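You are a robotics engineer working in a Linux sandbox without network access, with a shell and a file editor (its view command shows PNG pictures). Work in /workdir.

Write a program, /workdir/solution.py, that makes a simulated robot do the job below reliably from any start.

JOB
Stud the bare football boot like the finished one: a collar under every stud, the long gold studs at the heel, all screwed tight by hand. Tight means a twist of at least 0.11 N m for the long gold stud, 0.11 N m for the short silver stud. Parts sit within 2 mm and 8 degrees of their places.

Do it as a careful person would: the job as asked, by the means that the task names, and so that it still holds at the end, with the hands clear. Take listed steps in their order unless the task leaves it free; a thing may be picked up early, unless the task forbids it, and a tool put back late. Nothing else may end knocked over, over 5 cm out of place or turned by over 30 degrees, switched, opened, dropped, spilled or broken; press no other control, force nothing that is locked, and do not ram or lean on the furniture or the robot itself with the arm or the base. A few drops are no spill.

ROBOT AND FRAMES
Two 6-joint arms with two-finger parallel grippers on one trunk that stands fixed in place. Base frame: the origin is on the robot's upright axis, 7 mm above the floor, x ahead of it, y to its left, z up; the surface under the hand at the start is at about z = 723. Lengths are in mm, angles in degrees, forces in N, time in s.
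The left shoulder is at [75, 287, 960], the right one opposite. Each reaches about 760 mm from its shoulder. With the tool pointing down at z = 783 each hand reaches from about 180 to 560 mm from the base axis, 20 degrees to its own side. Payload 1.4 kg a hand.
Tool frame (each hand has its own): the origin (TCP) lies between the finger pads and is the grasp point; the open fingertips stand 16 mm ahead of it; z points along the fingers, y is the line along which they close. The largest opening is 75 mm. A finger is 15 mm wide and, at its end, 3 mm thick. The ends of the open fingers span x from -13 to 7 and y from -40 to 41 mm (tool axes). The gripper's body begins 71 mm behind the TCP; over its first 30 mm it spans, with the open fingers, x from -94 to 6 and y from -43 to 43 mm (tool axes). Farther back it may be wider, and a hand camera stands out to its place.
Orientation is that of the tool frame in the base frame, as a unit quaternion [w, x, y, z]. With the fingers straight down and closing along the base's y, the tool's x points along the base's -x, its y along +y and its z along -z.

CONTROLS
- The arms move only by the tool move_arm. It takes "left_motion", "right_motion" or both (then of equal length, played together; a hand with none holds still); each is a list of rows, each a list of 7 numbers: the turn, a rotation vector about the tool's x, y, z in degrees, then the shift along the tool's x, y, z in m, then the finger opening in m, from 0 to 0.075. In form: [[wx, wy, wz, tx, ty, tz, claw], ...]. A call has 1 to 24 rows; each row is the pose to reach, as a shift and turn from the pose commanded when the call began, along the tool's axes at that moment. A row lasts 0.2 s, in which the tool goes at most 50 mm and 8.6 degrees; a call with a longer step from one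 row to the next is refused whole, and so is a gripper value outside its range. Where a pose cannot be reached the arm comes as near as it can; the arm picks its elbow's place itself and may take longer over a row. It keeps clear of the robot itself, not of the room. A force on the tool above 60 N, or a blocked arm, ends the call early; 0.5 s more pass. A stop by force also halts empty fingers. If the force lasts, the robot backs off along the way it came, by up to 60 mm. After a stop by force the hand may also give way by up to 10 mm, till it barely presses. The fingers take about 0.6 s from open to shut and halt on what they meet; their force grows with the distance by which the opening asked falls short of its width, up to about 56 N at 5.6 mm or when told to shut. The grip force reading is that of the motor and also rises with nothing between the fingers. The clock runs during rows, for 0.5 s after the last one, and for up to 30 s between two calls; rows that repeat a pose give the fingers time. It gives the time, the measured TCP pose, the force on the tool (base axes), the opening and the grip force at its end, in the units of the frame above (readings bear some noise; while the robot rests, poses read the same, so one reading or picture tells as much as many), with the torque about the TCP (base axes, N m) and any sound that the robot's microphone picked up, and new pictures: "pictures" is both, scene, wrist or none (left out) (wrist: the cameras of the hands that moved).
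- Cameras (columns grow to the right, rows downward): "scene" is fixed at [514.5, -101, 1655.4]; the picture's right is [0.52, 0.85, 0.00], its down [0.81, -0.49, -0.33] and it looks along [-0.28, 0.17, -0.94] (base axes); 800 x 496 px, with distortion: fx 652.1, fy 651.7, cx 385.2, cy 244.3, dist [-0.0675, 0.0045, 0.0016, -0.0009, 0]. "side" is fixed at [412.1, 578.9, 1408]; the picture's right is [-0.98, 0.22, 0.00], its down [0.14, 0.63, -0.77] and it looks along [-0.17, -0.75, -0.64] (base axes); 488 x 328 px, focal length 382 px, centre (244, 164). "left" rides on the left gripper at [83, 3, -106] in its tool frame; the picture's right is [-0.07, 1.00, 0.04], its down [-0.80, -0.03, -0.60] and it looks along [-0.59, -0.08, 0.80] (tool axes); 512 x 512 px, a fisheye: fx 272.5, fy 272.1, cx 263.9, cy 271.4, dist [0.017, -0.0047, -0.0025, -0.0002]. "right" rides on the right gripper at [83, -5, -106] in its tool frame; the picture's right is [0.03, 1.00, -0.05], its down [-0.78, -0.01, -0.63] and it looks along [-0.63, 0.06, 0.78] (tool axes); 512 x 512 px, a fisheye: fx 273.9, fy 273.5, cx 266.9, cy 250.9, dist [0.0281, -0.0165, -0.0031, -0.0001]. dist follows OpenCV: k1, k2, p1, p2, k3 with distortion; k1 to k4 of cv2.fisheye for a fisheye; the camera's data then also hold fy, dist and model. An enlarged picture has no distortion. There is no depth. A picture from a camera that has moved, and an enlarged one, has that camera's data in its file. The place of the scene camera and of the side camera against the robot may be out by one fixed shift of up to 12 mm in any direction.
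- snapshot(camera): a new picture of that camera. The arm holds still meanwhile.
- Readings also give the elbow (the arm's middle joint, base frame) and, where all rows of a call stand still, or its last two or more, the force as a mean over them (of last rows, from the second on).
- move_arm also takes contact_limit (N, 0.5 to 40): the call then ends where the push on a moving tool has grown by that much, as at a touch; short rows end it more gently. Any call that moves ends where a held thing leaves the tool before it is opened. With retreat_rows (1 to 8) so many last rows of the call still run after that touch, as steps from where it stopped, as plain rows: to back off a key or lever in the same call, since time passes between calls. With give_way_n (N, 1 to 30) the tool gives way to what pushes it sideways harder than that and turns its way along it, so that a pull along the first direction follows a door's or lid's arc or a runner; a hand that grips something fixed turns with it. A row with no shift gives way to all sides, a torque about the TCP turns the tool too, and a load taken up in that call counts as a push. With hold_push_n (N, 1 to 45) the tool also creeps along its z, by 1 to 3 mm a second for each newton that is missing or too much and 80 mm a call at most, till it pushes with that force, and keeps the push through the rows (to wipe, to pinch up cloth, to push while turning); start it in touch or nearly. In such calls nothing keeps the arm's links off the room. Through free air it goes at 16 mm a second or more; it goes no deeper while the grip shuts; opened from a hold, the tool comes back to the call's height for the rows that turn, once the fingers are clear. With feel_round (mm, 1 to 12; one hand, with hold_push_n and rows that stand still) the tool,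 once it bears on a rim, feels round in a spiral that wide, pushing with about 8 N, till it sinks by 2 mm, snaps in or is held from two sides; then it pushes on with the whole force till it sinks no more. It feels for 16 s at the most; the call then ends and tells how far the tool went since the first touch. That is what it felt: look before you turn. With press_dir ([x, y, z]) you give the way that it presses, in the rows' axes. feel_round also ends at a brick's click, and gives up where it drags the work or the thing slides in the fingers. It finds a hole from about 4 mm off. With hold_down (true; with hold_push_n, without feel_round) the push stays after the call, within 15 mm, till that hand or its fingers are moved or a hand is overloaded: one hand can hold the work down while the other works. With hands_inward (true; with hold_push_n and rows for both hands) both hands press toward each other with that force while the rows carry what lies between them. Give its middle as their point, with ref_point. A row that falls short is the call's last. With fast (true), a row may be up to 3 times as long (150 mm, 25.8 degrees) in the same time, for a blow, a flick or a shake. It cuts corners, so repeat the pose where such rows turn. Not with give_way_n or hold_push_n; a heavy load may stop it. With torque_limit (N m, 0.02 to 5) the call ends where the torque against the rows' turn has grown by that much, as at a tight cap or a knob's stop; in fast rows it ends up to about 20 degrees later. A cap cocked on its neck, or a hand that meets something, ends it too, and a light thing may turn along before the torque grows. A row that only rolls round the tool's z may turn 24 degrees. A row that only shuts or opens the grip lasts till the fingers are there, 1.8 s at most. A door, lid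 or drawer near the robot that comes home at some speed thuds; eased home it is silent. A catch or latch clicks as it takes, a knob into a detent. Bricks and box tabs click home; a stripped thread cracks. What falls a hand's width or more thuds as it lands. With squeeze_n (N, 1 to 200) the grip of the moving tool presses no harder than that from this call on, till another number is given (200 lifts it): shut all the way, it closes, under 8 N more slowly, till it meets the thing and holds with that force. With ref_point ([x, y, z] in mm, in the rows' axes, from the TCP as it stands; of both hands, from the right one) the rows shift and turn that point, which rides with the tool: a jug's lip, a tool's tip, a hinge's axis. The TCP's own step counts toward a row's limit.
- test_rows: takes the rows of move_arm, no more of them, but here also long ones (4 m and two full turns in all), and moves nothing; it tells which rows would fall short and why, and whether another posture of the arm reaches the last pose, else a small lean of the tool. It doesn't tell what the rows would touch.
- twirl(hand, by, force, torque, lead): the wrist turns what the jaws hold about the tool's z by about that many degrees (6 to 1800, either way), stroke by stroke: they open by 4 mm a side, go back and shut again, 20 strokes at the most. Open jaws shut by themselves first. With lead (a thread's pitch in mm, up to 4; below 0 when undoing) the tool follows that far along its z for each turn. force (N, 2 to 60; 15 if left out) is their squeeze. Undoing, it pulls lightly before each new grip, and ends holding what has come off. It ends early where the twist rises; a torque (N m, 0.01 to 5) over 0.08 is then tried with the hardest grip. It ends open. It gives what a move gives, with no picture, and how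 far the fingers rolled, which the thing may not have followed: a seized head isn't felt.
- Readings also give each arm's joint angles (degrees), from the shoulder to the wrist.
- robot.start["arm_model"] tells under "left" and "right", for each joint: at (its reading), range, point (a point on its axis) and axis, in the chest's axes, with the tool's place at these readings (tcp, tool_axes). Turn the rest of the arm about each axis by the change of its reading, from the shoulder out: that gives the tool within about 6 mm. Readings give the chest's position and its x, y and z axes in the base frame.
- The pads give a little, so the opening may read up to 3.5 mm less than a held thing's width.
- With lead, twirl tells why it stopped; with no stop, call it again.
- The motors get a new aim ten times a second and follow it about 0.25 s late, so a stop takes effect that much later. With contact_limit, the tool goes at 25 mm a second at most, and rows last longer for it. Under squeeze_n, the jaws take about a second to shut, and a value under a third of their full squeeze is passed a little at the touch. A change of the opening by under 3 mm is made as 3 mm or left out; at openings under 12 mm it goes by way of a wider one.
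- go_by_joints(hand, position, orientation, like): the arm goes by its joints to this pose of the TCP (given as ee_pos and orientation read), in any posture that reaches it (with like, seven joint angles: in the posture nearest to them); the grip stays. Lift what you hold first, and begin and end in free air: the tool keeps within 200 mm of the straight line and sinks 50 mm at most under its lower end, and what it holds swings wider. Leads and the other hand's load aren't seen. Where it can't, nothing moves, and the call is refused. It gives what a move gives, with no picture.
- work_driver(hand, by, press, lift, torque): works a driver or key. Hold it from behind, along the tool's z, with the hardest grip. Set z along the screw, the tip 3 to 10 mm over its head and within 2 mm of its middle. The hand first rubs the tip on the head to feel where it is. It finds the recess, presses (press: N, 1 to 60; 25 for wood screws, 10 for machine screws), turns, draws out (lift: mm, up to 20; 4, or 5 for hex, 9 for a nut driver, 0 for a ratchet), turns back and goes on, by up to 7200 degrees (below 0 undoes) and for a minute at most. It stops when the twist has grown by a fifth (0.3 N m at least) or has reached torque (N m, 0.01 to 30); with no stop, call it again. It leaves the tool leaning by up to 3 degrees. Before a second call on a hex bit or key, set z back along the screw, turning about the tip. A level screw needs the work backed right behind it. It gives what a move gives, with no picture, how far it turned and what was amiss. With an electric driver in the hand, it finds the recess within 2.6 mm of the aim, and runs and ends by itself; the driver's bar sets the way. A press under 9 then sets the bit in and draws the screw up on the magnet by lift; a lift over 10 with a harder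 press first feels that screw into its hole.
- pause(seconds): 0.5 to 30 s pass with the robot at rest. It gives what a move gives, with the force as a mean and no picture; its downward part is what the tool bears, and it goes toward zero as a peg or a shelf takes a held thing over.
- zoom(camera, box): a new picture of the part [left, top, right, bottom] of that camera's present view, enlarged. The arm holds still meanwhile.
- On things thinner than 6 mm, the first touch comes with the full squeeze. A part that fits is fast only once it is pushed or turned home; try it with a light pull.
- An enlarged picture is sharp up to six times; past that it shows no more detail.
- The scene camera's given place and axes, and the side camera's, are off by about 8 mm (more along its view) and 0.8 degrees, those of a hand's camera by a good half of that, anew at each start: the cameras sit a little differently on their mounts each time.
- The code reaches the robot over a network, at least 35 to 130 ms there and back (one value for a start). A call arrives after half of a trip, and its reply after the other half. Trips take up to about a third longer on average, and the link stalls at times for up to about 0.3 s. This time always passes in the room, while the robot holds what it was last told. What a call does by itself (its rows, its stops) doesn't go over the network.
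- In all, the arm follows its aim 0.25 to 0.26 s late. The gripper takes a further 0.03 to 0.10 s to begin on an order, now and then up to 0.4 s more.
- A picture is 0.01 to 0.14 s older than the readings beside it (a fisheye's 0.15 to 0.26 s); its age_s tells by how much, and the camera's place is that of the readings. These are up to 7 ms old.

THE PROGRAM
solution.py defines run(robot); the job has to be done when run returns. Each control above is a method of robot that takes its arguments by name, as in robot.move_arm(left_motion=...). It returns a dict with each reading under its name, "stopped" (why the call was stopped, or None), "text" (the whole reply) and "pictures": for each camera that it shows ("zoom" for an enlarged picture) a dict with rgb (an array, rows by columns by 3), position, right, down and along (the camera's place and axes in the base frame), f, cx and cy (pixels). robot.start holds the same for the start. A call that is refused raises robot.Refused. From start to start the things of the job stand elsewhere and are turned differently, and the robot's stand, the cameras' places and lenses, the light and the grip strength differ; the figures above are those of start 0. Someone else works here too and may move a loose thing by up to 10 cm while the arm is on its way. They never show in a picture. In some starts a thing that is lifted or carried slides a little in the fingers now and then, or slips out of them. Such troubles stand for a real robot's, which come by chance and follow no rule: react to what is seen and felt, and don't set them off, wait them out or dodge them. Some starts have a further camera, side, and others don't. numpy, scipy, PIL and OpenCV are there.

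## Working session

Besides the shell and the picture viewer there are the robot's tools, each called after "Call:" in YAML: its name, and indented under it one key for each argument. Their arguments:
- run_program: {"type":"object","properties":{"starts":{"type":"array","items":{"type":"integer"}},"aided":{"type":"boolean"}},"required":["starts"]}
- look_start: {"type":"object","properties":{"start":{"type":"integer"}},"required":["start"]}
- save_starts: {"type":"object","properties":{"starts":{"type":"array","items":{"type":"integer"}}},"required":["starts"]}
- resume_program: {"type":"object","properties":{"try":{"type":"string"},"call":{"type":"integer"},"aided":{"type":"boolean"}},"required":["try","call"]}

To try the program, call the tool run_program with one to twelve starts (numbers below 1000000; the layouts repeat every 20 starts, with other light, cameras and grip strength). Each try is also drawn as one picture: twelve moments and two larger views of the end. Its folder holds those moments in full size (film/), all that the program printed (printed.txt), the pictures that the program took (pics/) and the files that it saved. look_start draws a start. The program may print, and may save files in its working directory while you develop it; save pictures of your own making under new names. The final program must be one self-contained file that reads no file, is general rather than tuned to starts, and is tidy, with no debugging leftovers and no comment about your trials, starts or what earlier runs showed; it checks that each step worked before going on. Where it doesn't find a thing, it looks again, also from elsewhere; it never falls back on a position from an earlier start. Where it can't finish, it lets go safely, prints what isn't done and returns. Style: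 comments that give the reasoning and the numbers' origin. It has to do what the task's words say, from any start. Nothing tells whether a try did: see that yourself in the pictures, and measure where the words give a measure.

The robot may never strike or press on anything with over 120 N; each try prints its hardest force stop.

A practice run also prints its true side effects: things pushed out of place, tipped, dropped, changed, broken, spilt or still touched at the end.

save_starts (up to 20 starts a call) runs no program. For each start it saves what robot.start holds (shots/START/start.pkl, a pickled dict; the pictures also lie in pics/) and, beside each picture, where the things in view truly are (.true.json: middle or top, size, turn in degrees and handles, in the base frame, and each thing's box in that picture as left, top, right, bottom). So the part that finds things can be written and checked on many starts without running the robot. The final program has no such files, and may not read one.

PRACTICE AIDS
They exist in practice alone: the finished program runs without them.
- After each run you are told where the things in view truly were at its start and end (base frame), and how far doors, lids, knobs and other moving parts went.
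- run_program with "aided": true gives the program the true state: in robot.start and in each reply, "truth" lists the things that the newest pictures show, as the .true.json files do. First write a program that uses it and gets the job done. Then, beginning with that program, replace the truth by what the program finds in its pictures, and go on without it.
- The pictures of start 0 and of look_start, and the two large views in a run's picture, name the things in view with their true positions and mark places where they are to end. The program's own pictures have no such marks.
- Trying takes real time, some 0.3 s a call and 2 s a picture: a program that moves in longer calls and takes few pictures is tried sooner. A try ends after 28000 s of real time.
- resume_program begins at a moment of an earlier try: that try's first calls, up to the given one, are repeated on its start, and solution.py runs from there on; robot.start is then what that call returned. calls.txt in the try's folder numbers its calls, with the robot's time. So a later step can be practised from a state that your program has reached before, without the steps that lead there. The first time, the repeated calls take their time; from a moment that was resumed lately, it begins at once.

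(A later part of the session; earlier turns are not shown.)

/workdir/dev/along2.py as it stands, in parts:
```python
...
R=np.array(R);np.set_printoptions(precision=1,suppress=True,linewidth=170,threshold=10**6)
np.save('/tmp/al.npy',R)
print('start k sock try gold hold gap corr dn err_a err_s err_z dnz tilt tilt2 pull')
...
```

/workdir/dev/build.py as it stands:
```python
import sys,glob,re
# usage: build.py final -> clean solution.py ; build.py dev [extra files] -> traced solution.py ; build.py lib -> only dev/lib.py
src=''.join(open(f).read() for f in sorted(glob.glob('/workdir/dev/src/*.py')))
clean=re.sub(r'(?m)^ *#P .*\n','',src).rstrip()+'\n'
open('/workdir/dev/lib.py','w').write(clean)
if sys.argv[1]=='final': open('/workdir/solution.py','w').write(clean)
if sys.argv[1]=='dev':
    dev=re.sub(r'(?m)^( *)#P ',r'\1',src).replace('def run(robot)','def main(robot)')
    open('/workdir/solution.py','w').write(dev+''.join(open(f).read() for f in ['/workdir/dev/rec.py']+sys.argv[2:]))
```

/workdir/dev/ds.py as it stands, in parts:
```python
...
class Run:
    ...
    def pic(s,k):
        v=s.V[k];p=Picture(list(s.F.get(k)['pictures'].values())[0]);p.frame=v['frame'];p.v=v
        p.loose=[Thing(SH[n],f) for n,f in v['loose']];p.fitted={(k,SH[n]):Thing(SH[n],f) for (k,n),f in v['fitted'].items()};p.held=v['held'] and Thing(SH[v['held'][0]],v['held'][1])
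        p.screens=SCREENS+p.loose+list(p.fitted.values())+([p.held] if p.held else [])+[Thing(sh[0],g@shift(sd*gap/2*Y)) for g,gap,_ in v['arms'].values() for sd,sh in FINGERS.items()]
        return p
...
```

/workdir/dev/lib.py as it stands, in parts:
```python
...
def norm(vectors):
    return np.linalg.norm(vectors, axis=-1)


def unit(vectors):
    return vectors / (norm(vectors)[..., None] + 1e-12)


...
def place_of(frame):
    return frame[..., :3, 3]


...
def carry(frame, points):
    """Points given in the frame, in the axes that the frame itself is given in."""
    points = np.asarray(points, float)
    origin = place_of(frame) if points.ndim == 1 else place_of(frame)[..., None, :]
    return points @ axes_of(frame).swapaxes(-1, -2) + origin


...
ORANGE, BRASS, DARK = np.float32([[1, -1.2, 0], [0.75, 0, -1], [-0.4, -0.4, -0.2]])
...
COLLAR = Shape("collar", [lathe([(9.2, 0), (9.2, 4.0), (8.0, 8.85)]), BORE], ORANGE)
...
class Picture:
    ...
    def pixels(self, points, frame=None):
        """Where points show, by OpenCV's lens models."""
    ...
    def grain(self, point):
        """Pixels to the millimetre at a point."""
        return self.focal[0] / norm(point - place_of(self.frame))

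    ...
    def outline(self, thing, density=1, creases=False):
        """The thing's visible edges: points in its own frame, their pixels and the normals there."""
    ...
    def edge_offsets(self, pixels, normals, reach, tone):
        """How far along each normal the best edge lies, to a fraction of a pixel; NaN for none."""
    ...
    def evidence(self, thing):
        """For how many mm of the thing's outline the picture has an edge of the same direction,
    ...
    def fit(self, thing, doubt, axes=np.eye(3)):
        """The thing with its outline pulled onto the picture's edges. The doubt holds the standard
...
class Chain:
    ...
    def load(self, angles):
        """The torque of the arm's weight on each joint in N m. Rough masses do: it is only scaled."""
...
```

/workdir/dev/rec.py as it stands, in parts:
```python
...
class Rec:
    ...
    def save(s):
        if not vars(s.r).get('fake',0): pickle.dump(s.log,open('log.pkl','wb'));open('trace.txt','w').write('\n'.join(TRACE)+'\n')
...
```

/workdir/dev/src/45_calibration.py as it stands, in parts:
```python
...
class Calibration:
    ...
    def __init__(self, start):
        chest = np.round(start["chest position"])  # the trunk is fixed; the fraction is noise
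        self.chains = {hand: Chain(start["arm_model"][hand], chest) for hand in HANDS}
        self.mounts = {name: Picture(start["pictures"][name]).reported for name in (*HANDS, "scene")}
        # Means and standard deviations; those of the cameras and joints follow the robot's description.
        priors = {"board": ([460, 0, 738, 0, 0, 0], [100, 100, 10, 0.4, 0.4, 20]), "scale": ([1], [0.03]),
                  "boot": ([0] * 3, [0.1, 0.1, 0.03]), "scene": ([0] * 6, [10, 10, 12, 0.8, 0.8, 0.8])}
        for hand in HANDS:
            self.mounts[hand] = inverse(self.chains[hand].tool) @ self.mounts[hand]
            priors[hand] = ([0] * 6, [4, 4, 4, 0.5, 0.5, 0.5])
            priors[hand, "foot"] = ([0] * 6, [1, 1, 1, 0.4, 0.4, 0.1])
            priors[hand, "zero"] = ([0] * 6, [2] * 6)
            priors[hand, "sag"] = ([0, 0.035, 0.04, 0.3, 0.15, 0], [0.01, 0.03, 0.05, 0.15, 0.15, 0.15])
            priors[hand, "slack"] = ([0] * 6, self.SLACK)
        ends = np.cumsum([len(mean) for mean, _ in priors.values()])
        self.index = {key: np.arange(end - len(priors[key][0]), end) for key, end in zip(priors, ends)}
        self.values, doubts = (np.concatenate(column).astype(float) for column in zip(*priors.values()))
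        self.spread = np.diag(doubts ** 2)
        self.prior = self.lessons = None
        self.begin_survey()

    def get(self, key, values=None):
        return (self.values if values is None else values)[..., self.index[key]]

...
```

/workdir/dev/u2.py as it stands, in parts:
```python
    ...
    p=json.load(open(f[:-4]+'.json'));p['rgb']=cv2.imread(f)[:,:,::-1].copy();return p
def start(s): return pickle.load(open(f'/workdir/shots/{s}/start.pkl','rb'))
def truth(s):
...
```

View /tmp/m.png

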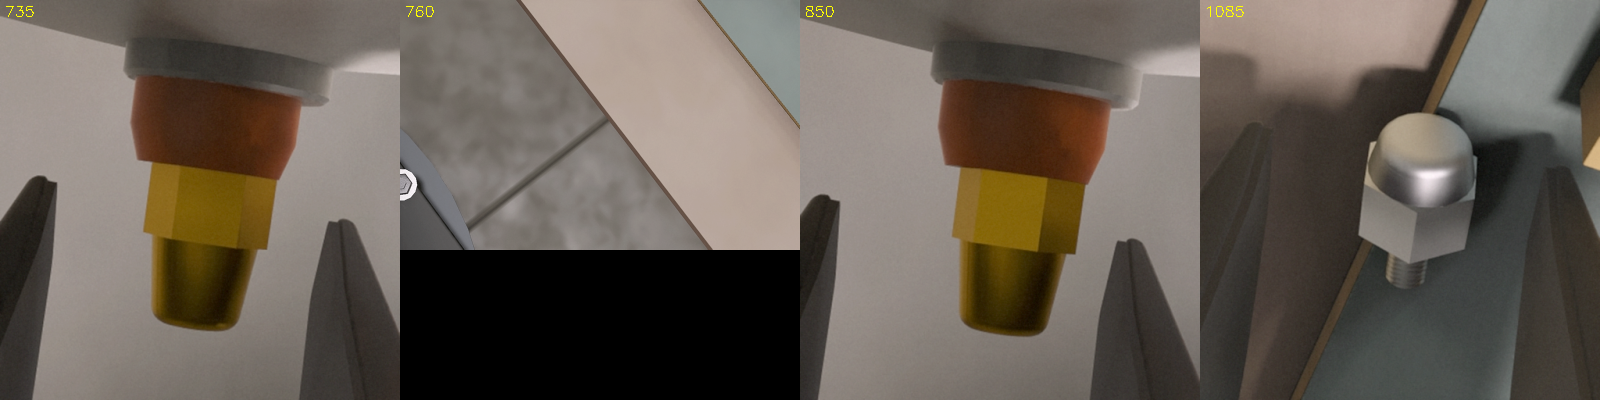

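```bash
cd /workdir && cat > dev/tight.py <<'E'
import sys,re,glob,pickle,numpy as np
for d in sorted(sum((glob.glob(f'/workdir/runs/{a}*') for a in sys.argv[1:]),[])):
    log=pickle.load(open(d+'/log.pkl','rb'));hold=None;out=[]
    for l in open(d+'/trace.txt'):
        w=l.split()
        if len(w)<2 or not w[0].startswith('['): continue
        try: k=int(w[0][1:-1]);v=[np.array(x.split(),float) for x in re.findall(r'\[([-\d. e]*)\]',l)]
        except: v=[]
        if w[1]=='stroke': hand,n,hold=w[2],w[3],float(w[4]);fr=[];cc=0;zs=[]
        elif hold is None: continue
        elif w[1]=='settle': se=v[1]
        elif w[1]=='fitted' and 'collar' not in l: fr.append(v[3][0])
        elif w[1]=='closed' and 'height' in l: k0=k;cc+=float(w[2])>14.4;zs.append(se[2])
        elif w[1] in('tighten','BALK'):
            g=[log[j][2][hand+'_grip_width'] for j in range(k0,k+1) if hand+'_grip_width' in log[j][2]]
            m=[log[j][2][hand+'_moment'][2] for j in range(k0,k+1) if hand+'_grip_width' in log[j][2]]
            out.append(f"{hand[0]}{hold:.0f}:{'X' if w[1]=='BALK' else w[2][1:]} f{np.median(fr[-3:]):.1f} e{se[0]:.1f}/{se[2]:.1f}"+(f' C{cc}' if cc else '')+(f' {g[-7:]} {m[-7:]}' if w[1]=='BALK' else ''))
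    print(d[-2:],' | '.join(out))
E
dev/py dev/tight.py 036
```

```text
56 r48:.27 f-0.3 e-0.2/0.1 | r42:.27 f-1.4 e-0.1/0.5 | r54:.25 f-0.8 e0.3/0.4 | r48:.29 f-0.2 e0.5/0.1 | r42:.26 f0.1 e-0.1/0.2 | r42:.31 f-0.7 e0.3/0.5
57 r42:.35 f0.2 e0.5/-0.8 | r48:.33 f0.0 e0.1/-0.3 | r42:.37 f-1.4 e-0.8/-0.3 | r42:.34 f-1.2 e0.4/0.3 | l42:.36 f-0.2 e-0.2/-0.3 | l42:X f-0.2 e0.0/0.0 [11.0, 11.0, 11.0, 11.0, 11.0, 11.0, 0.0] [0.01, 0.02, 0.0, -0.01, -0.01, 0.01, -0.01]
58 r42:.29 f-0.4 e0.4/0.4 | r60:.33 f2.7 e-0.1/0.9 | r54:.26 f-0.8 e0.4/0.8 | r54:.28 f0.5 e-0.1/0.1 | r42:.32 f-0.4 e0.3/-0.5 | r42:.29 f-0.1 e-0.1/0.6
59 r60:X f2.5 e0.3/0.3 [9.7, 9.4, 8.2, 8.2, 7.8, 7.6, 0.0] [0.12, 0.14, 0.13, 0.23, 0.13, 0.05, 0.0] | r60:.35 f0.9 e0.1/0.2 | r54:.36 f-0.8 e-1.0/0.2 | r48:.37 f-1.3 e-0.4/-0.4 C1 | r48:.38 f0.9 e0.4/-0.5 | r60:.34 f-0.7 e0.0/0.3 | r60:.36 f-3.0 e0.1/-0.3
60 r42:.35 f-0.1 e0.9/0.6 | r42:.37 f-0.8 e0.4/-0.2 | r42:.35 f-1.1 e-0.8/-0.7 | r42:.35 f-0.8 e0.5/-0.4 | r42:.44 f-1.2 e-0.2/0.5 | r42:.40 f-1.0 e-0.3/0.3
63 r42:.35 f0.2 e-0.0/-0.8 | r42:.39 f-0.2 e-0.2/-0.1 | r42:.35 f-0.6 e0.7/0.5 | r42:.33 f-0.8 e-0.1/0.5 | r42:.34 f-0.4 e-0.2/0.7 | r42:.37 f-0.9 e-0.3/0.9
66 r60:X f1.7 e0.6/-0.1 [11.5, 11.5, 0.0] [0.07, 0.22, -0.07] | r60:X f0.9 e0.8/-0.3 [11.5, 11.8, 11.5, 0.0] [0.02, 0.23, 0.21, -0.01] | r60:X f2.2 e0.9/0.6 [11.5, 11.2, 11.5, 11.2, 0.0] [0.07, 0.18, 0.2, 0.22, -0.04] | r60:X f2.3 e-0.2/0.2 [11.5, 11.2, 11.2, 11.2, 0.0] [0.04, 0.18, 0.23, 0.2, -0.03] | r60:X f2.0 e-0.2/-0.6 [11.2, 11.2, 11.2, 11.2, 7.5, 0.5] [0.02, 0.18, 0.23, 0.2, 0.08, -0.04] | r60:.27 f-1.1 e-0.3/0.6 | r54:.26 f-0.8 e-0.7/-0.4 | r54:.20 f0.4 e-0.2/0.3 | r42:.24 f0.1 e-0.4/0.1
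67 r42:.34 f0.5 e0.1/0.3 | r48:.33 f-1.2 e-0.2/-0.6 | r42:.36 f-1.7 e0.5/-1.0 | r42:.40 f0.1 e-0.2/0.6 | r42:.37 f-0.8 e0.5/0.4 | r42:.33 f-0.3 e0.4/-0.4
69 r42:.36 f0.0 e-0.5/-0.1 | r42:.34 f0.1 e0.1/0.1 | r42:.35 f-0.4 e0.8/0.2 | r36:.28 f-0.1 e0.2/0.4 | r42:.37 f-0.7 e0.2/-0.5
71 l42:.41 f0.3 e0.1/-0.2 | l42:.34 f-0.6 e-0.1/-0.5 | l42:.34 f1.1 e-0.6/0.3 | r48:.34 f-1.2 e-0.3/-0.3 | r42:.36 f0.0 e0.5/-0.1 | r42:.36 f-0.8 e-0.1/-0.1
72 l42:.29 f-0.7 e0.1/-0.6 | l42:X f0.0 e0.6/-0.4 [8.4, 8.4, 8.4, 8.4, 8.0, 8.0, 0.0] [0.12, 0.16, 0.12, 0.08, 0.13, 0.13, 0.0] | l42:.28 f-0.3 e0.1/0.9 | r60:.24 f-0.7 e-0.4/-0.9 | r54:.25 f-1.0 e0.1/0.2 | r48:.27 f-0.4 e0.3/0.8 | r42:.27 f-0.3 e0.1/0.5
73 r54:.29 f-0.2 e0.3/-0.9 | r48:.26 f-0.8 e-0.7/0.2 | r48:.28 f-1.1 e0.5/0.2 | r48:.36 f-0.6 e0.0/0.3 | r54:.30 f-1.8 e-0.4/-0.1 | r48:.31 f-0.9 e-0.0/-0.1
```

```bash
cd /workdir && ls shots | wc -l; dev/py - <<'E'
import pickle,json,glob,numpy as np
np.set_printoptions(precision=0,suppress=True)
for s in sorted(map(int,__import__('os').listdir('/workdir/shots')))[:26]:
    st=pickle.load(open(f'/workdir/shots/{s}/start.pkl','rb'));p=st['pictures']['scene']
    t=json.load(open(glob.glob(f'/workdir/shots/{s}/pics/*scene.true.json')[0]))
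    t=t if isinstance(t,list) else list(t.values())[-1]
    b=[x for x in t if x['name'].startswith('bare')]
    if not b: print(s,'no boot',p['position']);continue
    d=np.subtract(p['position'],[*b[0]['centre'][:2],890])
    print(s,np.array(b[0]['centre'][:2]),b[0]['yaw'],d,'off vertical',round(np.degrees(np.arctan2(np.hypot(*d[:2]),d[2]))),'px/mm',round(p['f']/np.linalg.norm(d),2),b[0].get('box'),p['rgb'].shape[:2],'side' in st['pictures'])
E
cat dev/mkstate.py dev/mkresume.py; cat dev/src/45_calibration.py
```

```text
20
0 [ 488. -111.] -97.0 [ 26.  10. 765.] off vertical 2 px/mm 0.85 [274, 381, 480, 512] (496, 800) True
1 [ 464. -124.] -92.0 [ 161. -222.  671.] off vertical 22 px/mm 0.93 [389, 289, 583, 467] (496, 800) True
2 [ 443. -182.] -101.0 [-155.  372.  834.] off vertical 26 px/mm 0.7 [231, 114, 326, 299] (496, 800) True
3 [ 512. -236.] -99.0 [ 66. 229. 862.] off vertical 15 px/mm 0.74 [182, 313, 363, 452] (496, 800) True
4 [ 529. -240.] -99.0 [ 30. 400. 849.] off vertical 25 px/mm 0.69 [181, 188, 305, 352] (496, 800) True
5 [ 534. -292.] -101.0 [-78. 507. 875.] off vertical 30 px/mm 0.64 [211, 164, 296, 319] (496, 800) True
6 [645. -75.] -81.0 [-157.  389.  814.] off vertical 27 px/mm 0.72 [174, 170, 295, 363] (496, 800) True
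7 [ 529. -125.] -82.0 [-228.  213.  878.] off vertical 20 px/mm 0.68 [239, 87, 323, 265] (496, 800) True
8 [ 492. -104.] -83.0 [  6. 306. 771.] off vertical 22 px/mm 0.78 [160, 274, 344, 444] (496, 800) True
9 [ 442. -278.] -96.0 [ 99. 815. 635.] off vertical 52 px/mm 0.64 [254, 200, 336, 350] (496, 800) True
10 [567. -94.] -78.0 [150. 386. 757.] off vertical 29 px/mm 0.77 [188, 296, 363, 454] (496, 800) True
11 [514.  16.] -82.0 [-206. -339.  784.] off vertical 27 px/mm 0.73 [477, 194, 595, 374] (496, 800) True
12 [597.  46.] -81.0 [-166. -159.  848.] off vertical 15 px/mm 0.72 [479, 205, 571, 388] (496, 800) True
13 [617. -99.] -85.0 [-248.  251.  797.] off vertical 24 px/mm 0.74 [265, 84, 366, 269] (496, 800) True
14 [ 484. -133.] -91.0 [-18. 215. 774.] off vertical 16 px/mm 0.82 [216, 222, 365, 404] (496, 800) True
15 [528. -82.] -94.0 [-41.  39. 784.] off vertical 4 px/mm 0.76 [292, 365, 479, 499] (496, 800) True
16 [520.   2.] -84.0 [-307. -216.  829.] off vertical 24 px/mm 0.74 [499, 154, 646, 330] (496, 800) True
17 [499. -19.] -81.0 [110. 351. 704.] off vertical 28 px/mm 0.81 [178, 286, 365, 460] (496, 800) True
18 [ 566. -134.] -87.0 [-209.  429.  840.] off vertical 30 px/mm 0.7 [223, 116, 304, 294] (496, 800) True
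19 [612. -42.] -77.0 [-119.   60.  857.] off vertical 9 px/mm 0.79 [221, 339, 425, 429] (496, 800) True
"""mkstate.py RUN CALL FUNC -> dev/state.b64 with the locals of FUNC at that call"""
from replay import *
import types,io,zlib,base64
run,k,fn=sys.argv[1],int(sys.argv[2]),sys.argv[3]
d='/workdir/runs/'+run;m=sys.modules['sol']=types.ModuleType('sol');exec(compile(open(d+'/solution.py').read(),'sol','exec'),vars(m));L={}
try: m.run(Fake(d,k))
except End as e:
    print(e);tb=e.__traceback__
    while tb: L[tb.tb_frame.f_code.co_name]=dict(tb.tb_frame.f_locals);tb=tb.tb_next
print(list(L))
names={id(v):n for n,v in vars(m).items() if isinstance(v,m.Shape)}
for n in('STOCK','FINISHED_COLLARS'): names.update({id(v):f'{n}[{i}]' for i,v in enumerate(getattr(m,n))})
class Pk(pickle.Pickler):
    def persistent_id(s,o):
        if isinstance(o,m.Rec): return 'REC'
        if isinstance(o,np.ndarray) and o.size>100000: return f'np.zeros({o.shape},"{o.dtype}")'
        return names.get(id(o))
f=io.BytesIO();Pk(f).dump(L[fn]);b=base64.b64encode(zlib.compress(f.getvalue()));open('/workdir/dev/state.b64','wb').write(b);print(len(b),list(L[fn]))
"""mkresume.py body.py -> solution.py = dev build + restored state + body (defines experiment(**locals))"""
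import sys,os
open('/tmp/state.py','w').write(f'''
import io,zlib,base64
class Un(pickle.Unpickler):
    def persistent_load(s,p): return eval(p)
    def find_class(s,m,n): return globals()[n] if m=='sol' else super().find_class(m,n)
def main(robot): experiment(**Un(io.BytesIO(zlib.decompress(base64.b64decode({open('/workdir/dev/state.b64','rb').read()})))).load())
'''+open(sys.argv[1]).read())
os.system('python3 /workdir/dev/build.py dev /tmp/state.py')
# ---------------------------------------------------------------------------------------------
# Calibration: where the board, the cameras and the fingers truly are
# ---------------------------------------------------------------------------------------------

HANDS = ("left", "right")
PAD_CORNER = np.array([5.5, 0, 15])  # the fingertips' corner on the camera's side: the grip frame's origin


class Calibration:
    """A Kalman filter over all that lies between the motors' readings and the pictures.

    Every sighting of a known mark improves it. What it cannot foresee (the gears' play) is kept
    as a slack of each joint that is forgotten as that joint moves on.
    """

    SLACK = np.array([0.09, 0.05, 0.06, 0.09, 0.12, 0.14])  # the scatter left in a fit of many views

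    def __init__(self, start):
        chest = np.round(start["chest position"])  # the trunk is fixed; the fraction is noise
        self.chains = {hand: Chain(start["arm_model"][hand], chest) for hand in HANDS}
        self.mounts = {name: Picture(start["pictures"][name]).reported for name in (*HANDS, "scene")}
        # Means and standard deviations; those of the cameras and joints follow the robot's description.
        priors = {"board": ([460, 0, 738, 0, 0, 0], [100, 100, 10, 0.4, 0.4, 20]), "scale": ([1], [0.03]),
                  "boot": ([0] * 3, [0.1, 0.1, 0.03]), "scene": ([0] * 6, [10, 10, 12, 0.8, 0.8, 0.8])}
        for hand in HANDS:
            self.mounts[hand] = inverse(self.chains[hand].tool) @ self.mounts[hand]
            priors[hand] = ([0] * 6, [4, 4, 4, 0.5, 0.5, 0.5])
            priors[hand, "foot"] = ([0] * 6, [1, 1, 1, 0.4, 0.4, 0.1])
            priors[hand, "zero"] = ([0] * 6, [2] * 6)
            priors[hand, "sag"] = ([0, 0.035, 0.04, 0.3, 0.15, 0], [0.01, 0.03, 0.05, 0.15, 0.15, 0.15])
            priors[hand, "slack"] = ([0] * 6, self.SLACK)
        ends = np.cumsum([len(mean) for mean, _ in priors.values()])
        self.index = {key: np.arange(end - len(priors[key][0]), end) for key, end in zip(priors, ends)}
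        self.values, doubts = (np.concatenate(column).astype(float) for column in zip(*priors.values()))
        self.spread = np.diag(doubts ** 2)
        self.prior = self.lessons = None
        self.begin_survey()

    def get(self, key, values=None):
        return (self.values if values is None else values)[..., self.index[key]]

    @property
    def scale(self):
        return self.get("scale")[0]

    def on_board(self, frame, values=None):
        """A pose of the base frame, in the board's frame."""
        local = inverse(nudge(pose(), self.get("board", values))) @ frame
        return pose(axes_of(local), place_of(local) / self.get("scale", values))

    def on_base(self, frame):
        return nudge(pose(), self.get("board")) @ pose(axes_of(frame), place_of(frame) * self.scale)

    def boot(self, values=None):
        """How the bare boot's stand, which is loose, has slid and turned on the board."""
        middle = SOCKETS.mean(0)
        return nudge(shift(middle), self.get("boot", values) @ np.eye(6)[[0, 1, 5]]) @ shift(-middle)

    def bend(self, hand, angles, values=None):
        """How far each joint truly stands beyond its reading."""
        return (self.get((hand, "zero"), values) + self.get((hand, "slack"), values)
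                + self.get((hand, "sag"), values) * self.chains[hand].load(angles))

    def foot(self, hand, values=None):
        """How the whole arm is out of place, about its shoulder."""
        shoulder = self.chains[hand].points[0]
        return nudge(shift(shoulder), self.get((hand, "foot"), values)) @ shift(-shoulder)

    def on_tool(self, hand, angles, frame, values=None):
        """Where a frame that rides on the tool is at these joint angles."""
        tool = self.chains[hand].forward(angles + self.bend(hand, angles, values))
        return self.on_board(self.foot(hand, values) @ tool @ frame, values)

    def grip(self, hand, angles, values=None):
        return self.on_tool(hand, angles, shift(PAD_CORNER), values)

    def solve(self, hand, grips):
        """The joint readings that give these grip frames."""
        angles = self.chains[hand].solve(inverse(self.foot(hand)) @ self.on_base(grips) @ shift(-PAD_CORNER))
        return angles - self.bend(hand, angles - self.bend(hand, angles))

    def camera(self, name, angles=None, values=None):
        mount = self.mounts[name] @ nudge(pose(), self.get(name, values))
        return self.on_tool(name, angles, mount, values) if name in HANDS else self.on_board(mount, values)

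    def doubt(self, name, angles, point, on_boot=False):
        """The standard deviation of a point's place, as seen from that camera."""
        probes = self.values + 1e-3 * np.vstack([np.zeros(len(self.values)), np.linalg.cholesky(self.spread).T])
        slides = self.boot(probes) @ inverse(self.boot()) if on_boot else pose()
        seen = carry(inverse(self.camera(name, angles, probes)) @ slides, point)
        return 1e3 * np.linalg.norm(seen - seen[0])

    def moved(self, hand, travel):
        index, kept = self.index[hand, "slack"], np.exp(-np.abs(travel) / 2)
        self.values[index] *= kept
        self.spread[index] *= kept[:, None]
        self.spread[:, index] *= kept
        self.spread[index, index] += self.SLACK ** 2 * (1.02 - kept ** 2)

    def loosen(self, body, distance):
        """Allows for the board or the boot having slid that far."""
        index = self.index[body][[0, 1, -1]]
        self.spread[index, index] += np.square([distance, distance, distance / (2 if body == "boot" else 5)])

    def begin_survey(self):
        if self.lessons is None:
            self.prior, self.lessons = (self.values.copy(), self.spread.copy()), []

    def end_survey(self, hand):
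        """Takes the scale and that camera's mount as known. The many close views that follow share
        their small errors, and would only wear these down."""
        index = np.r_[self.index["scale"], self.index[hand]]
        self.spread -= 0.9999 * self.spread[:, index] @ np.linalg.solve(self.spread[index][:, index], self.spread[index])
        self.lessons = None

    def learn(self, misfit):
        self.values, self.spread = refine(misfit, self.values, self.spread)
        if self.lessons is None:
            return
        # The first pictures are weighed at poor guesses, so all are weighed anew at the best one.
        self.lessons.append(misfit)
        best, (self.values, self.spread) = self.values, map(np.copy, self.prior)
        for lesson in self.lessons:
            for hand in HANDS:
                self.moved(hand, np.full(6, 90.0))
            self.values, self.spread = refine(lesson, self.values, self.spread, best, rounds=1)

    def learn_marks(self, name, angles, picture, points, pixels, errors, on_boot=False):
        """Takes in that these points show at these pixels, give or take the errors."""
        at_first = carry(inverse(self.boot()), points)

        def misfit(rows):
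            places = np.where(np.c_[on_boot], carry(self.boot(rows), at_first), points)
            off = picture.pixels(places, self.camera(name, angles, rows)) - pixels
            return (off / errors[:, None]).reshape(len(rows), -1)

        self.learn(misfit)
        picture.frame = self.camera(name, angles)

    def learn_fingers(self, hand, picture, points, pixels):
        """Takes in that these points of the grip frame show at these pixels of the hand's own camera."""
        def misfit(rows):
            eyes = shift(-PAD_CORNER) @ self.mounts[hand] @ nudge(pose(), self.get(hand, rows))
            return (picture.pixels(points, eyes) - pixels).reshape(len(rows), -1) / 0.4

        self.learn(misfit)

    def find_board(self, name, angles, picture, collars):
        """Finds the board wherever it lies, by the pattern of its orange collars (their middles)."""
        picture.frame = self.camera(name, angles)
        # Gold and wood have under 1.5 times as much red as green; so has a collar in a bright, cool light.
        matches = [match_pattern(picture, collars, picture.orange_spots(redness)) for redness in (1.5, 1.35)]
        score, guess, points, pixels = max(matches, key=lambda match: match[0])
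        if score < 5.5:  # the six on their pegs will just do
            return False
        displaced = norm(carry(guess, points) - points).mean() > 3 * self.doubt(name, angles, points.mean(0))
        if displaced or self.lessons is not None:
            self.values[self.index["board"]] = step_between(pose(), self.on_base(guess))
            self.loosen("board", 30)
        self.learn_marks(name, angles, picture, points, pixels, 2 * picture.grain(points))
        return True


def match_pattern(picture, points, spots):
    """The turn and slide of the board that best brings its points onto spots of the picture. Gives about
    how many it brings there, that move, and the points and spots that it pairs."""
    best = (0.0, None, None, None)
    if len(spots) < 6:
        return best
    eye, rays = place_of(picture.frame), picture.rays(spots)
    # Each guess turns the board and slides it till one point lies on the ray of one spot.
    for yaw, point in itertools.product(range(-48, 49, 3), points):
        hits = eye + rays * ((point[2] - eye[2]) / np.minimum(rays[:, 2:], -0.05))
        guesses = pose(about(Z, yaw), (hits - about(Z, yaw) @ point) * [1, 1, 0])
        sights = unit(carry(guesses, points) - eye)
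        guess = ((sights @ rays.T).max(2) > np.cos(0.05)).sum(1).argmax()
        sight = sights[guess]
        for tolerance in (0.05, 0.03, 0.02):  # radians; the camera may be turned by some degrees
            nearest = (sight @ rays.T).argmax(1)
            gaps = norm(sight - rays[nearest])
            paired = (gaps < tolerance) & ((sight @ rays.T).argmax(0)[nearest] == np.arange(len(sight)))
            if paired.sum() < 5:
                break
            sight = Rotation.align_vectors(rays[nearest[paired]], sight[paired])[0].apply(sight)
        score = (1 - gaps[paired] / 0.04).sum()
        if score > best[0]:
            best = (score, guesses[guess], points[paired], spots[nearest[paired]])
    return best
```

```bash
cd /workdir && cat dev/mkds.py dev/ds.py dev/u2.py; cat dev/src/75_search.py; (nohup dev/py dev/mkds.py runs/036_start67 runs/036_start58 runs/036_start57 runs/036_start66 runs/036_start69 runs/036_start71 runs/036_start73 runs/036_start59 > /tmp/mkds.log 2>&1 &)
cat > solution.py <<'E'
import numpy as np, pickle
def run(robot):
    p = robot.snapshot(camera="scene")["pictures"]["scene"]
    o = robot.pause(seconds=0.5)
    h = max(("left", "right"), key=lambda h: o[h + "_ee_pos"][0])
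    d = np.array(o[h + "_ee_pos"]) - p["position"] - [0, 0, 15]
    z = d @ p["along"]
    u, v = p["cx"] + p["f"] * (d @ p["right"]) / z, p["cy"] + p["f"] * (d @ p["down"]) / z
    u, v = int(np.clip(u, 67, 733)), int(np.clip(v, 42, 454))
    q = robot.zoom(camera="scene", box=[u - 67, v - 41, u + 67, v + 42])["pictures"]["zoom"]
    pickle.dump(q, open("zoom.pkl", "wb"))
E
```

```text
# replays runs and stores, per picture, the camera frame and the bench state -> views.pkl
from replay import *
from multiprocessing import Pool
def one(d):
    if os.path.exists(d+'/views.pkl'): return
    g={};exec(compile(open(d+'/solution.py').read(),'sol','exec'),g);V={};F=Fake(d);old=g['Bench'].picture
    T=lambda t:t and (t.shape.name,t.frame)
    def picture(b,name,point=None,radius=0):
        p=old(b,name,point,radius)
        if V: l=V[max(V)];l['frame']=l.pop('p').frame
        V[F.k]=dict(p=p,name=name,point=point,before=p.frame,loose=[T(t) for t in b.loose],fitted={(int(k[0]),k[1].name):t.frame for k,t in b.fitted.items()},held=T(b.carried) if b.held else None,
                    arms={h:(a.grip,a.gap,a.angles) for h,a in b.arms.items()},values=b.calibration.values.copy(),working=b.working and b.working.hand)
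        return p
    g['Bench'].picture=picture;g['print']=lambda *a:None
    try: g['run'](F)
    except Exception as e: print(d,repr(e)[:80])
    l=V[max(V)];l['frame']=l.pop('p').frame
    pickle.dump(V,open(d+'/views.pkl','wb'));print(d,len(V),F.k,len(F.log),flush=True)
if __name__=='__main__': Pool(2).map(one,sys.argv[1:],1)
from replay import *
from multiprocessing import Pool
SH={s.name:s for s in (COLLAR,GOLD,SILVER)}
class Run:
    def __init__(s,name):
        s.d='/workdir/runs/'+name;s.V=pickle.load(open(s.d+'/views.pkl','rb'));s.F=Fake(s.d)
        s.T=[(int(l.split(']')[0][1:]),l.split()[1:]) for l in open(s.d+'/trace.txt') if l[0]=='[']
    def calls(s,word): return [(k,w) for k,w in s.T if w[0]==word]
    def pic(s,k):
        v=s.V[k];p=Picture(list(s.F.get(k)['pictures'].values())[0]);p.frame=v['frame'];p.v=v
        p.loose=[Thing(SH[n],f) for n,f in v['loose']];p.fitted={(k,SH[n]):Thing(SH[n],f) for (k,n),f in v['fitted'].items()};p.held=v['held'] and Thing(SH[v['held'][0]],v['held'][1])
        p.screens=SCREENS+p.loose+list(p.fitted.values())+([p.held] if p.held else [])+[Thing(sh[0],g@shift(sd*gap/2*Y)) for g,gap,_ in v['arms'].values() for sd,sh in FINGERS.items()]
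        return p
def runs(pat='0*'): return [f.split('/')[-2] for f in sorted(glob.glob(f'/workdir/runs/{pat}/views.pkl'))]
from lib import *
import pickle,json,glob,time,sys,os
np.set_printoptions(precision=2,suppress=True,linewidth=170)
def data(f):
    p=json.load(open(f[:-4]+'.json'));p['rgb']=cv2.imread(f)[:,:,::-1].copy();return p
def start(s): return pickle.load(open(f'/workdir/shots/{s}/start.pkl','rb'))
def truth(s):
    T={}
    for f in glob.glob(f'/workdir/shots/{s%20}/pics/*.true.json'):
        for t in json.load(open(f))['things']: T[(t['name'],tuple(t['centre']))]=t
    return list(T.values())
def board(s):
    T=truth(s);g=lambda n:[t for t in T if t['name'].startswith(n)]
    b=g('boot work')[0];d=np.array(g('finished')[0]['centre'])-g('bare')[0]['centre']
    return np.array([*b['centre'][:2],g('bare')[0]['foot_top_z'][0],0,0,np.degrees(np.arctan2(d[1],d[0]))-90]),b['size'][0]/620
def draw(p,things,half=None,size=512,centre=None):
    c=p.pixels(things[0].middle if centre is None else centre) if half else p.size/2;h=half*p.grain(things[0].middle if centre is None else centre) if half else p.size.max()/2;k=size/2/h
    im=cv2.warpAffine(p.rgb,np.c_[k*np.eye(2),size/2-k*c],(size,size),flags=cv2.INTER_CUBIC);im=np.uint8(255*(np.clip(im,0,255)/255)**.75)[:,:,::-1].copy()
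    for t in things:
        for u in p.outline(t,2)[1]: cv2.circle(im,tuple(np.int32(((u-c)*k+size/2)*16)),12,(255,0,255),-1,cv2.LINE_AA,4)
    return im
def show(ims,cols=3,f='/tmp/m.png'):
    ims=list(ims);ims+=[ims[0]*0]*(-len(ims)%cols);cv2.imwrite(f,np.vstack([np.hstack(ims[i:i+cols]) for i in range(0,len(ims),cols)]))
# ---------------------------------------------------------------------------------------------
# Searching the bench for the loose parts
# ---------------------------------------------------------------------------------------------

NEEDED = {COLLAR: 6, GOLD: 2, SILVER: 4}


def lacking(bench):
    """The kinds of which some part is not accounted for."""
    shapes = [part.shape for part in bench.things + [bench.held] if part]
    return [shape for shape, count in NEEDED.items() if shapes.count(shape) < count]


def scan(bench, name):
    """Looks closely at each small unknown thing that a camera sees, and takes the likeliest for
    the parts that are lacking."""
    whole = bench.picture(name)
    bench.take_bearings(name, whole)
    eye, views, finds = place_of(whole.frame), [], []

    def unknown(point):
        known = np.array([thing.middle for thing in bench.things + bench.bushes + FINISHED_COLLARS + FINISHED_STUDS])
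        return norm(np.cross(known - eye, unit(point - eye))).min() > 11

    def credit(part, evidence):
        refuted = sum(other.shape is part.shape and norm(other.waist - part.waist) < 6 for other in bench.phantoms)
        return evidence / 2 ** refuted

    rays = [whole.rays(pixel)[0] for pixel in whole.corner_spots(0.7 if name == "scene" else 1.3)[:150]]
    for ray, point in ((ray, point) for ray in rays for point in floor_hits(eye, ray, 6)):
        if not (-225 < point[0] < 230 and -480 < point[1] < 400 and ray @ whole.frame[:3, 2] > 0.7
                and whole.grain(point) > 0.55 and whole.shows(point[None])[0] and unknown(point)):
            continue
        around = point + 20 * np.array([X, -X, Y, -Y])
        view = next((view for view in views if view.holds(around).all()), None)
        if view is None:
            view = bench.picture(name, point, 35)
            views.append(view)
        finds += [recognise(view, shape, point, 14) for shape in lacking(bench)]
    for part, evidence in sorted(finds, key=lambda find: -credit(*find)):
        if credit(part, evidence) > SEEN and unknown(part.middle) and part.shape in lacking(bench):
            bench.loose.append(part)
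            #P P('  found', name, part.shape.name, part.waist, part.axis, evidence)


def search_from_above(bench):
    """Finds the board and the loose parts anew with the scene camera."""
    for arm in bench.arms.values():
        bench.park(arm)
    bench.calibration.loosen("board", 1)
    bench.calibration.loosen("boot", 2)
    sure = bench.calibration.doubt("scene", None, PEGS[0]) < 8
    if not (sure and len(bench.take_bearings("scene", bench.picture("scene"))) >= 8 or bench.find_board("scene")):
        bench.look_round()
        return
    bench.loose = [part for part in bench.loose if on_a_socket(part)
                   and has_its_colour(bench.picture("scene", part.waist, 35), part, if_hidden=True)]
    view = bench.picture("scene", PEGS.mean(0), 80)
    for collar in STOCK:
        part, evidence = recognise(view, COLLAR, collar.waist, 2)
        if evidence > 3 * SEEN and norm(view.pixels(part.waist) - view.pixels(collar.waist)) < 2.5 * view.grain(part.waist):
            bench.loose.append(collar)
    scan(bench, "scene")


def search_by_hand(bench, shape):
    """Takes a hand's camera round the boots, which hide some of the board from above, till it finds
    a part of that kind."""
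    for x, y in ((40, -280), (10, -150), (30, -10), (-140, -280), (-140, -80), (0, 130), (60, -390), (-140, 150)):
        point = np.array([x, y, 0.0])
        arm = min(bench.arms.values(), key=lambda arm: norm(bench.shoulder(arm) - point) - 250 * (arm in bench.surveyed))
        bench.take_up(arm)
        if bench.get_in_sight(point):
            scan(bench, arm.hand)
        if any(part.shape is shape for part in bench.loose):
            return
```

Call:
resume_program:
  try: "036_start58"
  call: 349

```text
start 58: the program ran to its end; ended at 436 s after 3 calls; force stops 0; side effects: fb stud0 is still touched; picture: runs/037_start58/film.png
truly, at the start (base frame, mm): stud collar middle [380.0, 116.0, 749.0], turned -87.0 degrees; stud collar middle [383.0, 64.0, 749.0], turned -87.0 degrees; stud collar middle [386.0, 12.0, 749.0], turned -87.0 degrees; stud collar middle [432.0, 118.0, 749.0], turned -87.0 degrees; stud collar middle [435.0, 67.0, 749.0], turned -87.0 degrees; stud collar middle [437.0, 15.0, 749.0], turned -87.0 degrees; long gold stud middle [325.0, -81.0, 736.0], turned 10.0 degrees; long gold stud middle [420.0, -231.0, 755.0], turned 115.0 degrees; short silver stud middle [404.0, -13.0, 745.0], turned 143.0 degrees; short silver stud middle [416.0, -144.0, 753.0], turned 104.0 degrees; short silver stud middle [363.0, -178.0, 745.0], turned 165.0 degrees; short silver stud middle [508.0, -272.0, 745.0], turned 128.0 degrees; finished football boot middle [551.0, 162.0, 825.0], turned -87.0 degrees; boot work board middle [488.0, 3.0, 741.0], turned -87.0 degrees; bare football boot middle [566.0, -134.0, 814.0], turned -87.0 degrees
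truly, at the end (base frame, mm): stud collar middle [596.0, -207.0, 889.0], turned -132.0 degrees; stud collar middle [541.0, -44.0, 889.0], turned -103.0 degrees; stud collar middle [582.0, -42.0, 889.0], turned -82.0 degrees; stud collar middle [540.0, -163.0, 889.0], turned -115.0 degrees; stud collar middle [596.0, -160.0, 889.0], turned -117.0 degrees; stud collar middle [545.0, -210.0, 889.0], turned -121.0 degrees; long gold stud middle [584.0, -38.0, 909.0], turned -43.0 degrees; long gold stud middle [420.0, -231.0, 755.0], turned 115.0 degrees; short silver stud middle [404.0, -13.0, 745.0], turned 143.0 degrees; short silver stud middle [416.0, -144.0, 753.0], turned 104.0 degrees; short silver stud middle [363.0, -178.0, 745.0], turned 165.0 degrees; short silver stud middle [508.0, -272.0, 745.0], turned 128.0 degrees; bare football boot middle [566.0, -134.0, 814.0], turned -87.0 degrees; boot work board middle [488.0, 3.0, 741.0], turned -87.0 degrees; finished football boot middle [551.0, 162.0, 825.0], turned -87.0 degrees
```

```bash
cd /workdir; ls runs/037_start58/pics | tail -4; cp $(ls runs/037_start58/pics/*zoom.png | tail -1) /tmp/m.png; dev/tr 036_start58 330 380 'settle' | cut -c1-120; cat /tmp/mkds.log
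```

```text
390_scene.json
390_scene.png
392_zoom.json
392_zoom.png
[337] closed 12.76 20.10 [.6 .52 .65 .5 .17 .52]
[338] bring 0 long gold stud hold 58.52 run 9 corner [-2.26 . 13.09]
[341] look 7 missing -6 [.94 -3.76 -.03] boot [.57 .03 .19]
[342] held [45.5 38.68 36.63] [-.29 .02 -.12 3.36 -.21] gap 12.76
[342] off [-6.79 -.65 36.68]
[344] look 8 missing -6 [-2.68 1.34 -.45] boot [1.78 .07 .1]
[345] held [45.85 38.97 38.97] [-.14 .04 .03 .09 -.03] gap 12.76
[345] off [-1.78 3.1 10.44]
[348] look 7 missing -4 [-.28 .27 .05] boot [1.63 -.04 .06]
[349] held [42. 35.7 35.7] [-.06 .01 .02 . .01] gap 12.76
[349] off [.08 .27 6.18]
[350] down [1.25 -.25 3.71]
[352] look 7 missing -4 [-.04 .1 .53] boot [1.21 -.02 .07]
[353] held [44.15 37.53 37.1] [.09 -.02 -.01 -.01 -.03] gap 12.76
[353] off [.46 -.03 7.79]
[355] look 8 missing -4 [.18 -.15 -.] boot [1.15 -.25 .04]
[356] held [42.5 36.13 36.13] [-.09 .02 .02 .02 .03] gap 12.76
[356] off [.42 -.08 7.66]
[360] look 7 missing -4 [.13 .03 -.19] boot [1.12 -.28 .01]
[361] held [42. 35.7 36.13] [.28 -.05 -.06 .01 .01] gap 12.76
[361] off [.46 -.02 7.2]
[362] down [3.37 -.77 3.97]
[364] look 8 missing -4 [-.19 .21 -.02] boot [.89 -.34 .01]
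[365] held [43.15 36.68 36.68] [-.28 .05 .06 .04 -.07] gap 12.76
[365] off [4.1 -.43 5.98]
[373] look 6 missing -6 [.43 .07 .33] boot [.4 -1. .14]
[374] held [42.65 36.25 36.25] [-.03 -.01 -. .02 .01] gap 12.76
[374] off [1.43 -.37 6.43]
[376] look 6 missing -6 [-.17 .07 -.07] boot [.16 -.97 .18]
[377] held [43.65 37.1 37.1] [.29 -.05 -.05 -.01 .02] gap 12.76
[377] off [.05 -.04 7.33]
[378] down [-1.2 .42 -1.28]
[379] turned [-1.28 -.49 -2.16] 12.76
[380] pull [.18 .17 .8 .12 -.1 -.06] 12.76
runs/036_start58 460 1784 1785
runs/036_start67 670 1996 1997
runs/036_start57 RuntimeError('too many setbacks')
runs/036_start57 1166 2731 2732
```

View /tmp/m.png

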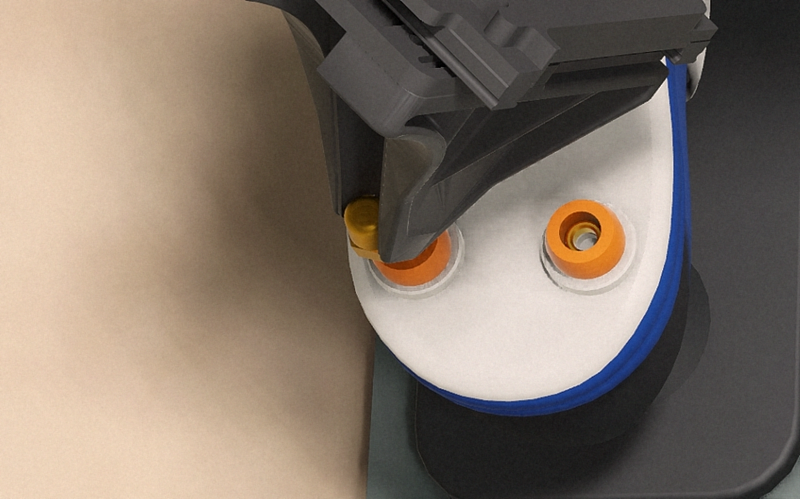

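```bash
cd /workdir && python3 dev/build.py dev; python3 dev/build.py lib; sleep 200; cat /tmp/mkds.log; timeout 350 dev/py dev/mkds.py runs/036_start56 runs/036_start60 runs/036_start63 runs/036_start72; cat /tmp/mkds.log | wc -l; sed -n '/^def refine/,/^$/p' dev/src/10_maths.py
```

```text
runs/036_start58 460 1784 1785
runs/036_start67 670 1996 1997
runs/036_start57 RuntimeError('too many setbacks')
runs/036_start57 1166 2731 2732
runs/036_start66 RuntimeError('too many setbacks')
runs/036_start66 851 2690 2691
runs/036_start69 487 1482 1483
runs/036_start56 549 1795 1796
runs/036_start60 661 1941 1942
runs/036_start63 509 1513 1514
10
def refine(misfit, prior, spread, start=None, rounds=4):
    """Robust least squares with a Gaussian prior: gives the best values and their covariance.
```

```bash
cd /workdir && timeout 300 dev/py dev/mkds.py runs/036_start72; cat > dev/rng.py <<'E'
from ds import *
A=np.load('/tmp/al.npy');A=A[abs(A[:,9])<10]
def width(p,t,lo,hi,tone):
    """relative error of the width between the left and right silhouette -> mm farther"""
    pts,px,n=p.outline(t,4);g=p.grain(t.middle)
    off=p.edge_offsets(px,n,max(1.5,.45*g),tone)/g
    eye=place_of(p.frame);side=unit(np.cross(t.axis,t.middle-eye));lat=(carry(t.frame,pts)-t.middle)@side
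    u=unit(p.pixels(t.middle+side)-p.pixels(t.middle));c=n@u
    k=(pts[:,2]>lo)&(pts[:,2]<hi)&np.isfinite(off)&(abs(lat)>.8*norm(pts[:,:2]))
    a,b=k&(c>.9),k&(c<-.9)
    if min(a.sum(),b.sum())<4: return np.nan
    return -(np.median(off[a])+np.median(off[b]))/(lat[a].mean()-lat[b].mean())*norm(t.middle-eye)
def one(s):
    R=Run(f'036_start{s}');out=[]
    for r in A[A[:,0]==s]:
        k=max(j for j in R.V if j<r[1]);p=R.pic(k);c=p.fitted[int(r[2]),COLLAR];g=p.v['arms'][p.v['working']][0]
        ray=unit(c.waist-place_of(p.frame));side=unit(np.cross(Z,ray));ax=np.c_[ray,side,np.cross(ray,side)]
        f=p.fit(c,[4,.5,.5,1,1,1],ax);f0=p.fit(c,[.01,.5,.5,1,1,1],ax)
        out.append([*r[[0,1,2,3,4,5,7,9]],(f.waist-c.waist)@ray,width(p,f0,.3,3.7,ORANGE),width(p,f0,4.3,8.5,ORANGE),width(p,f0,.3,8.5,None),p.evidence(f)])
    return out
if __name__=='__main__':
    B=np.array(sum(Pool(2).map(one,np.unique(A[:,0]).astype(int)),[]));np.save('/tmp/rng.npy',B)
    e=B[:,7]+B[:,6]
    for r,x in zip(B,e):
        if abs(x)>1.6 or abs(r[8]+1)>1.5: print(' '.join('%g'%round(v,1) for v in r),'| e',round(x,1))
    for j in range(8,12):
        k=np.isfinite(B[:,j])&(B[:,3]==0);M=np.c_[np.ones(k.sum()),B[k,6],B[k,j]];co=np.linalg.lstsq(M,e[k],rcond=None)[0]
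        print(j,k.sum(),B[k,j].mean().round(2),B[k,j].std().round(2),co,(e[k]-M@co).std().round(2),e[k].std().round(2))
E
timeout 250 dev/py dev/rng.py
```

```text
runs/036_start72 749 2428 2429
56 988 1 0 0 58.3 0.9 -0.7 0.6 0.8 -0.8 0.6 40.8 | e 0.2
56 1481 4 0 0 58 -0.1 -0.8 0.8 1.2 -0.8 0.8 48.6 | e -0.9
56 1679 5 0 0 58 0.9 0.2 0.9 1 1.2 0.1 39 | e 1.1
57 346 0 0 1 58.1 1.1 -1.2 1.3 1.5 -0.5 1.2 47.7 | e -0.2
57 1342 4 0 0 58.4 0.6 0.8 0.6 1.4 -1.8 1.2 52.3 | e 1.4
57 1614 5 0 0 58 0.4 -2 4.4 3.7 nan 3.4 51.1 | e -1.7
57 1977 5 0 0 57.7 2.4 -3.1 2.3 2.6 1.5 2.2 36 | e -0.7
57 1997 5 1 0 57.7 2.2 -2.6 1.5 2.1 0.1 1.9 41.8 | e -0.4
57 2004 5 2 0 57.7 2.4 -0.6 0.8 1.4 -0.9 1.2 40.1 | e 1.8
57 2025 5 3 0 57.7 2.4 -1.8 0.8 1.4 -0.8 1 35 | e 0.5
57 2036 5 4 0 57.7 2.5 -0.6 -0.2 0.7 -1.6 0 41 | e 1.9
57 2077 5 0 0 54.6 0.1 -3.7 3.1 3.7 1 3.2 44.8 | e -3.6
57 2094 5 1 0 54.6 -0.3 -2.7 2.3 2.6 0.9 2.3 35.4 | e -2.9
57 2109 5 2 0 54.6 -0.2 -1.8 1.7 2.3 -0.1 1.5 37.7 | e -2.1
57 2139 5 3 0 54.6 -0.1 -3.1 2 2.3 2 1.9 37 | e -3.2
57 2191 5 4 0 54.6 -0.2 -1.6 0.8 1.6 1 0.8 41.9 | e -1.8
58 350 0 0 1 58.5 -0.5 3.8 -2.7 -3.4 -4.9 -3.4 40.7 | e 3.3
58 685 1 0 0 42.4 -0.4 0.3 0.5 0.5 -0.9 -0 52.6 | e -0.1
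58 982 2 0 0 63.4 0.2 0.9 1.4 0.2 -0.7 0.3 62 | e 1.2
58 1451 4 0 0 57.4 -0.3 -1.3 1.1 1.6 -0.7 1.1 42.6 | e -1.6
59 424 0 0 1 63.2 1.6 -2 1.3 1.9 0.1 1.6 34.4 | e -0.5
59 1602 3 0 1 57.9 0.8 -2.2 2.9 3.5 1.2 2.8 44.4 | e -1.4
59 1984 4 0 0 58.2 0.2 -0.4 0.6 1 -0.8 0.7 45.8 | e -0.2
59 2250 5 0 0 58.4 -0.3 -2.5 3 3.4 1.5 2.8 44.6 | e -2.8
60 518 0 0 1 57.8 0.4 -0.9 0.9 0.7 -1.2 0.5 34.8 | e -0.5
63 1005 2 0 0 65.9 0.2 -0.3 1.3 0.6 -1.4 0.6 34.2 | e -0.1
63 1169 4 0 0 29.5 0.9 0.2 0.8 1.2 -1.2 -0.3 50.4 | e 1.1
63 1378 5 0 0 58 0.6 -1.8 1.7 2.1 -0.5 1.9 43.2 | e -1.2
66 381 0 0 1 62.7 -2.5 -1.3 1.5 1.1 -0.9 0.8 29.6 | e -3.8
66 1926 3 0 1 63.5 4 -7.6 3.7 4.2 2.1 3.6 38.2 | e -3.6
66 1943 3 1 1 63.5 4.1 -7.1 1.9 2.4 0.8 2.4 33.6 | e -3.0
66 1958 3 2 1 63.5 4.2 -6 2.1 2.6 0.4 2 39.3 | e -1.8
66 1989 3 3 1 63.5 4.2 -4.6 1.3 1.4 -0.3 1.2 34.4 | e -0.5
66 2020 3 4 1 63.5 2.3 1.2 -1.4 -1.5 -3 -1.4 34.6 | e 3.5
67 870 2 0 0 58.4 1 1.4 -1.3 -1.1 -2.9 -1.2 40.3 | e 2.4
67 1408 4 2 0 62.8 5 -5.3 1 1.2 -1 0.9 40.8 | e -0.3
67 1418 4 3 0 62.8 5.2 -5.6 1.1 1.3 -0.7 1.2 39 | e -0.4
67 1429 4 4 0 62.8 5.9 -6.2 1.5 1.6 -0.6 1.4 45.7 | e -0.3
67 1480 4 0 0 56.3 -0.1 -6.6 1.5 1.8 -0.4 1.5 37.8 | e -6.6
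67 1496 4 1 0 56.3 -0.8 -5.9 1.2 1.6 -0.7 1.3 41.3 | e -6.7
67 1504 4 2 0 56.3 -0.8 -5 1.2 1.5 -0.8 1.2 38.8 | e -5.8
67 1512 4 3 0 56.3 -0.7 -5.8 0.7 1.3 -1 0.9 47.3 | e -6.6
67 1523 4 4 0 56.3 0.1 -6.7 1 1.3 -1 1.2 38.3 | e -6.6
67 1593 4 0 0 62.6 0.8 -1.5 2.6 1.5 0.6 1.7 61.9 | e -0.7
67 1825 5 0 0 58.6 1.3 -0.9 0.9 1.3 -1.6 0.9 41.9 | e 0.4
69 330 0 0 1 58 -0.2 -0.4 1.2 1.3 -0.2 1.3 45.3 | e -0.6
69 562 1 0 0 58.8 -0.5 -0.2 0.8 0.9 -0.8 0.9 48.5 | e -0.7
69 787 2 0 0 57.9 -0.9 -0.7 0.8 0.8 -1 0.6 46.3 | e -1.5
69 1261 5 0 0 57.9 0.4 -1.3 1.6 2 0.3 1.8 49.3 | e -0.9
71 407 0 0 1 66.3 2.6 -0.9 1.5 1 -1.2 0.9 34.7 | e 1.7
71 621 3 0 1 57.8 0.1 -0 0.6 0.2 2.5 -0.1 51.3 | e 0.1
71 1106 2 0 0 43.1 -0.4 -0.7 0.5 0.9 -1.3 -0.2 39.6 | e -1.1
72 335 0 0 1 66.3 0.6 1.3 0.6 -1 -2.1 -0.9 39.8 | e 1.9
72 1005 1 0 0 65.5 -0.5 0 1.5 nan -1.3 -0.4 29.6 | e -0.5
73 1314 3 0 1 58.1 0 3.1 -3.3 -3 -5.5 -3.2 45.1 | e 3.1
73 1799 5 0 0 58.5 1 1.7 -1.6 -0.4 -3.3 -1.5 43.1 | e 2.8
8 74 0.45 1.27 [ 0.2   0.44 -0.88] 1.04 1.54
9 70 0.55 1.32 [ 0.29  0.51 -0.95] 0.97 1.58
10 71 -1.24 1.34 [-1.16  0.44 -0.78] 1.13 1.55
11 73 0.22 1.27 [-0.03  0.52 -0.94] 0.98 1.55
```

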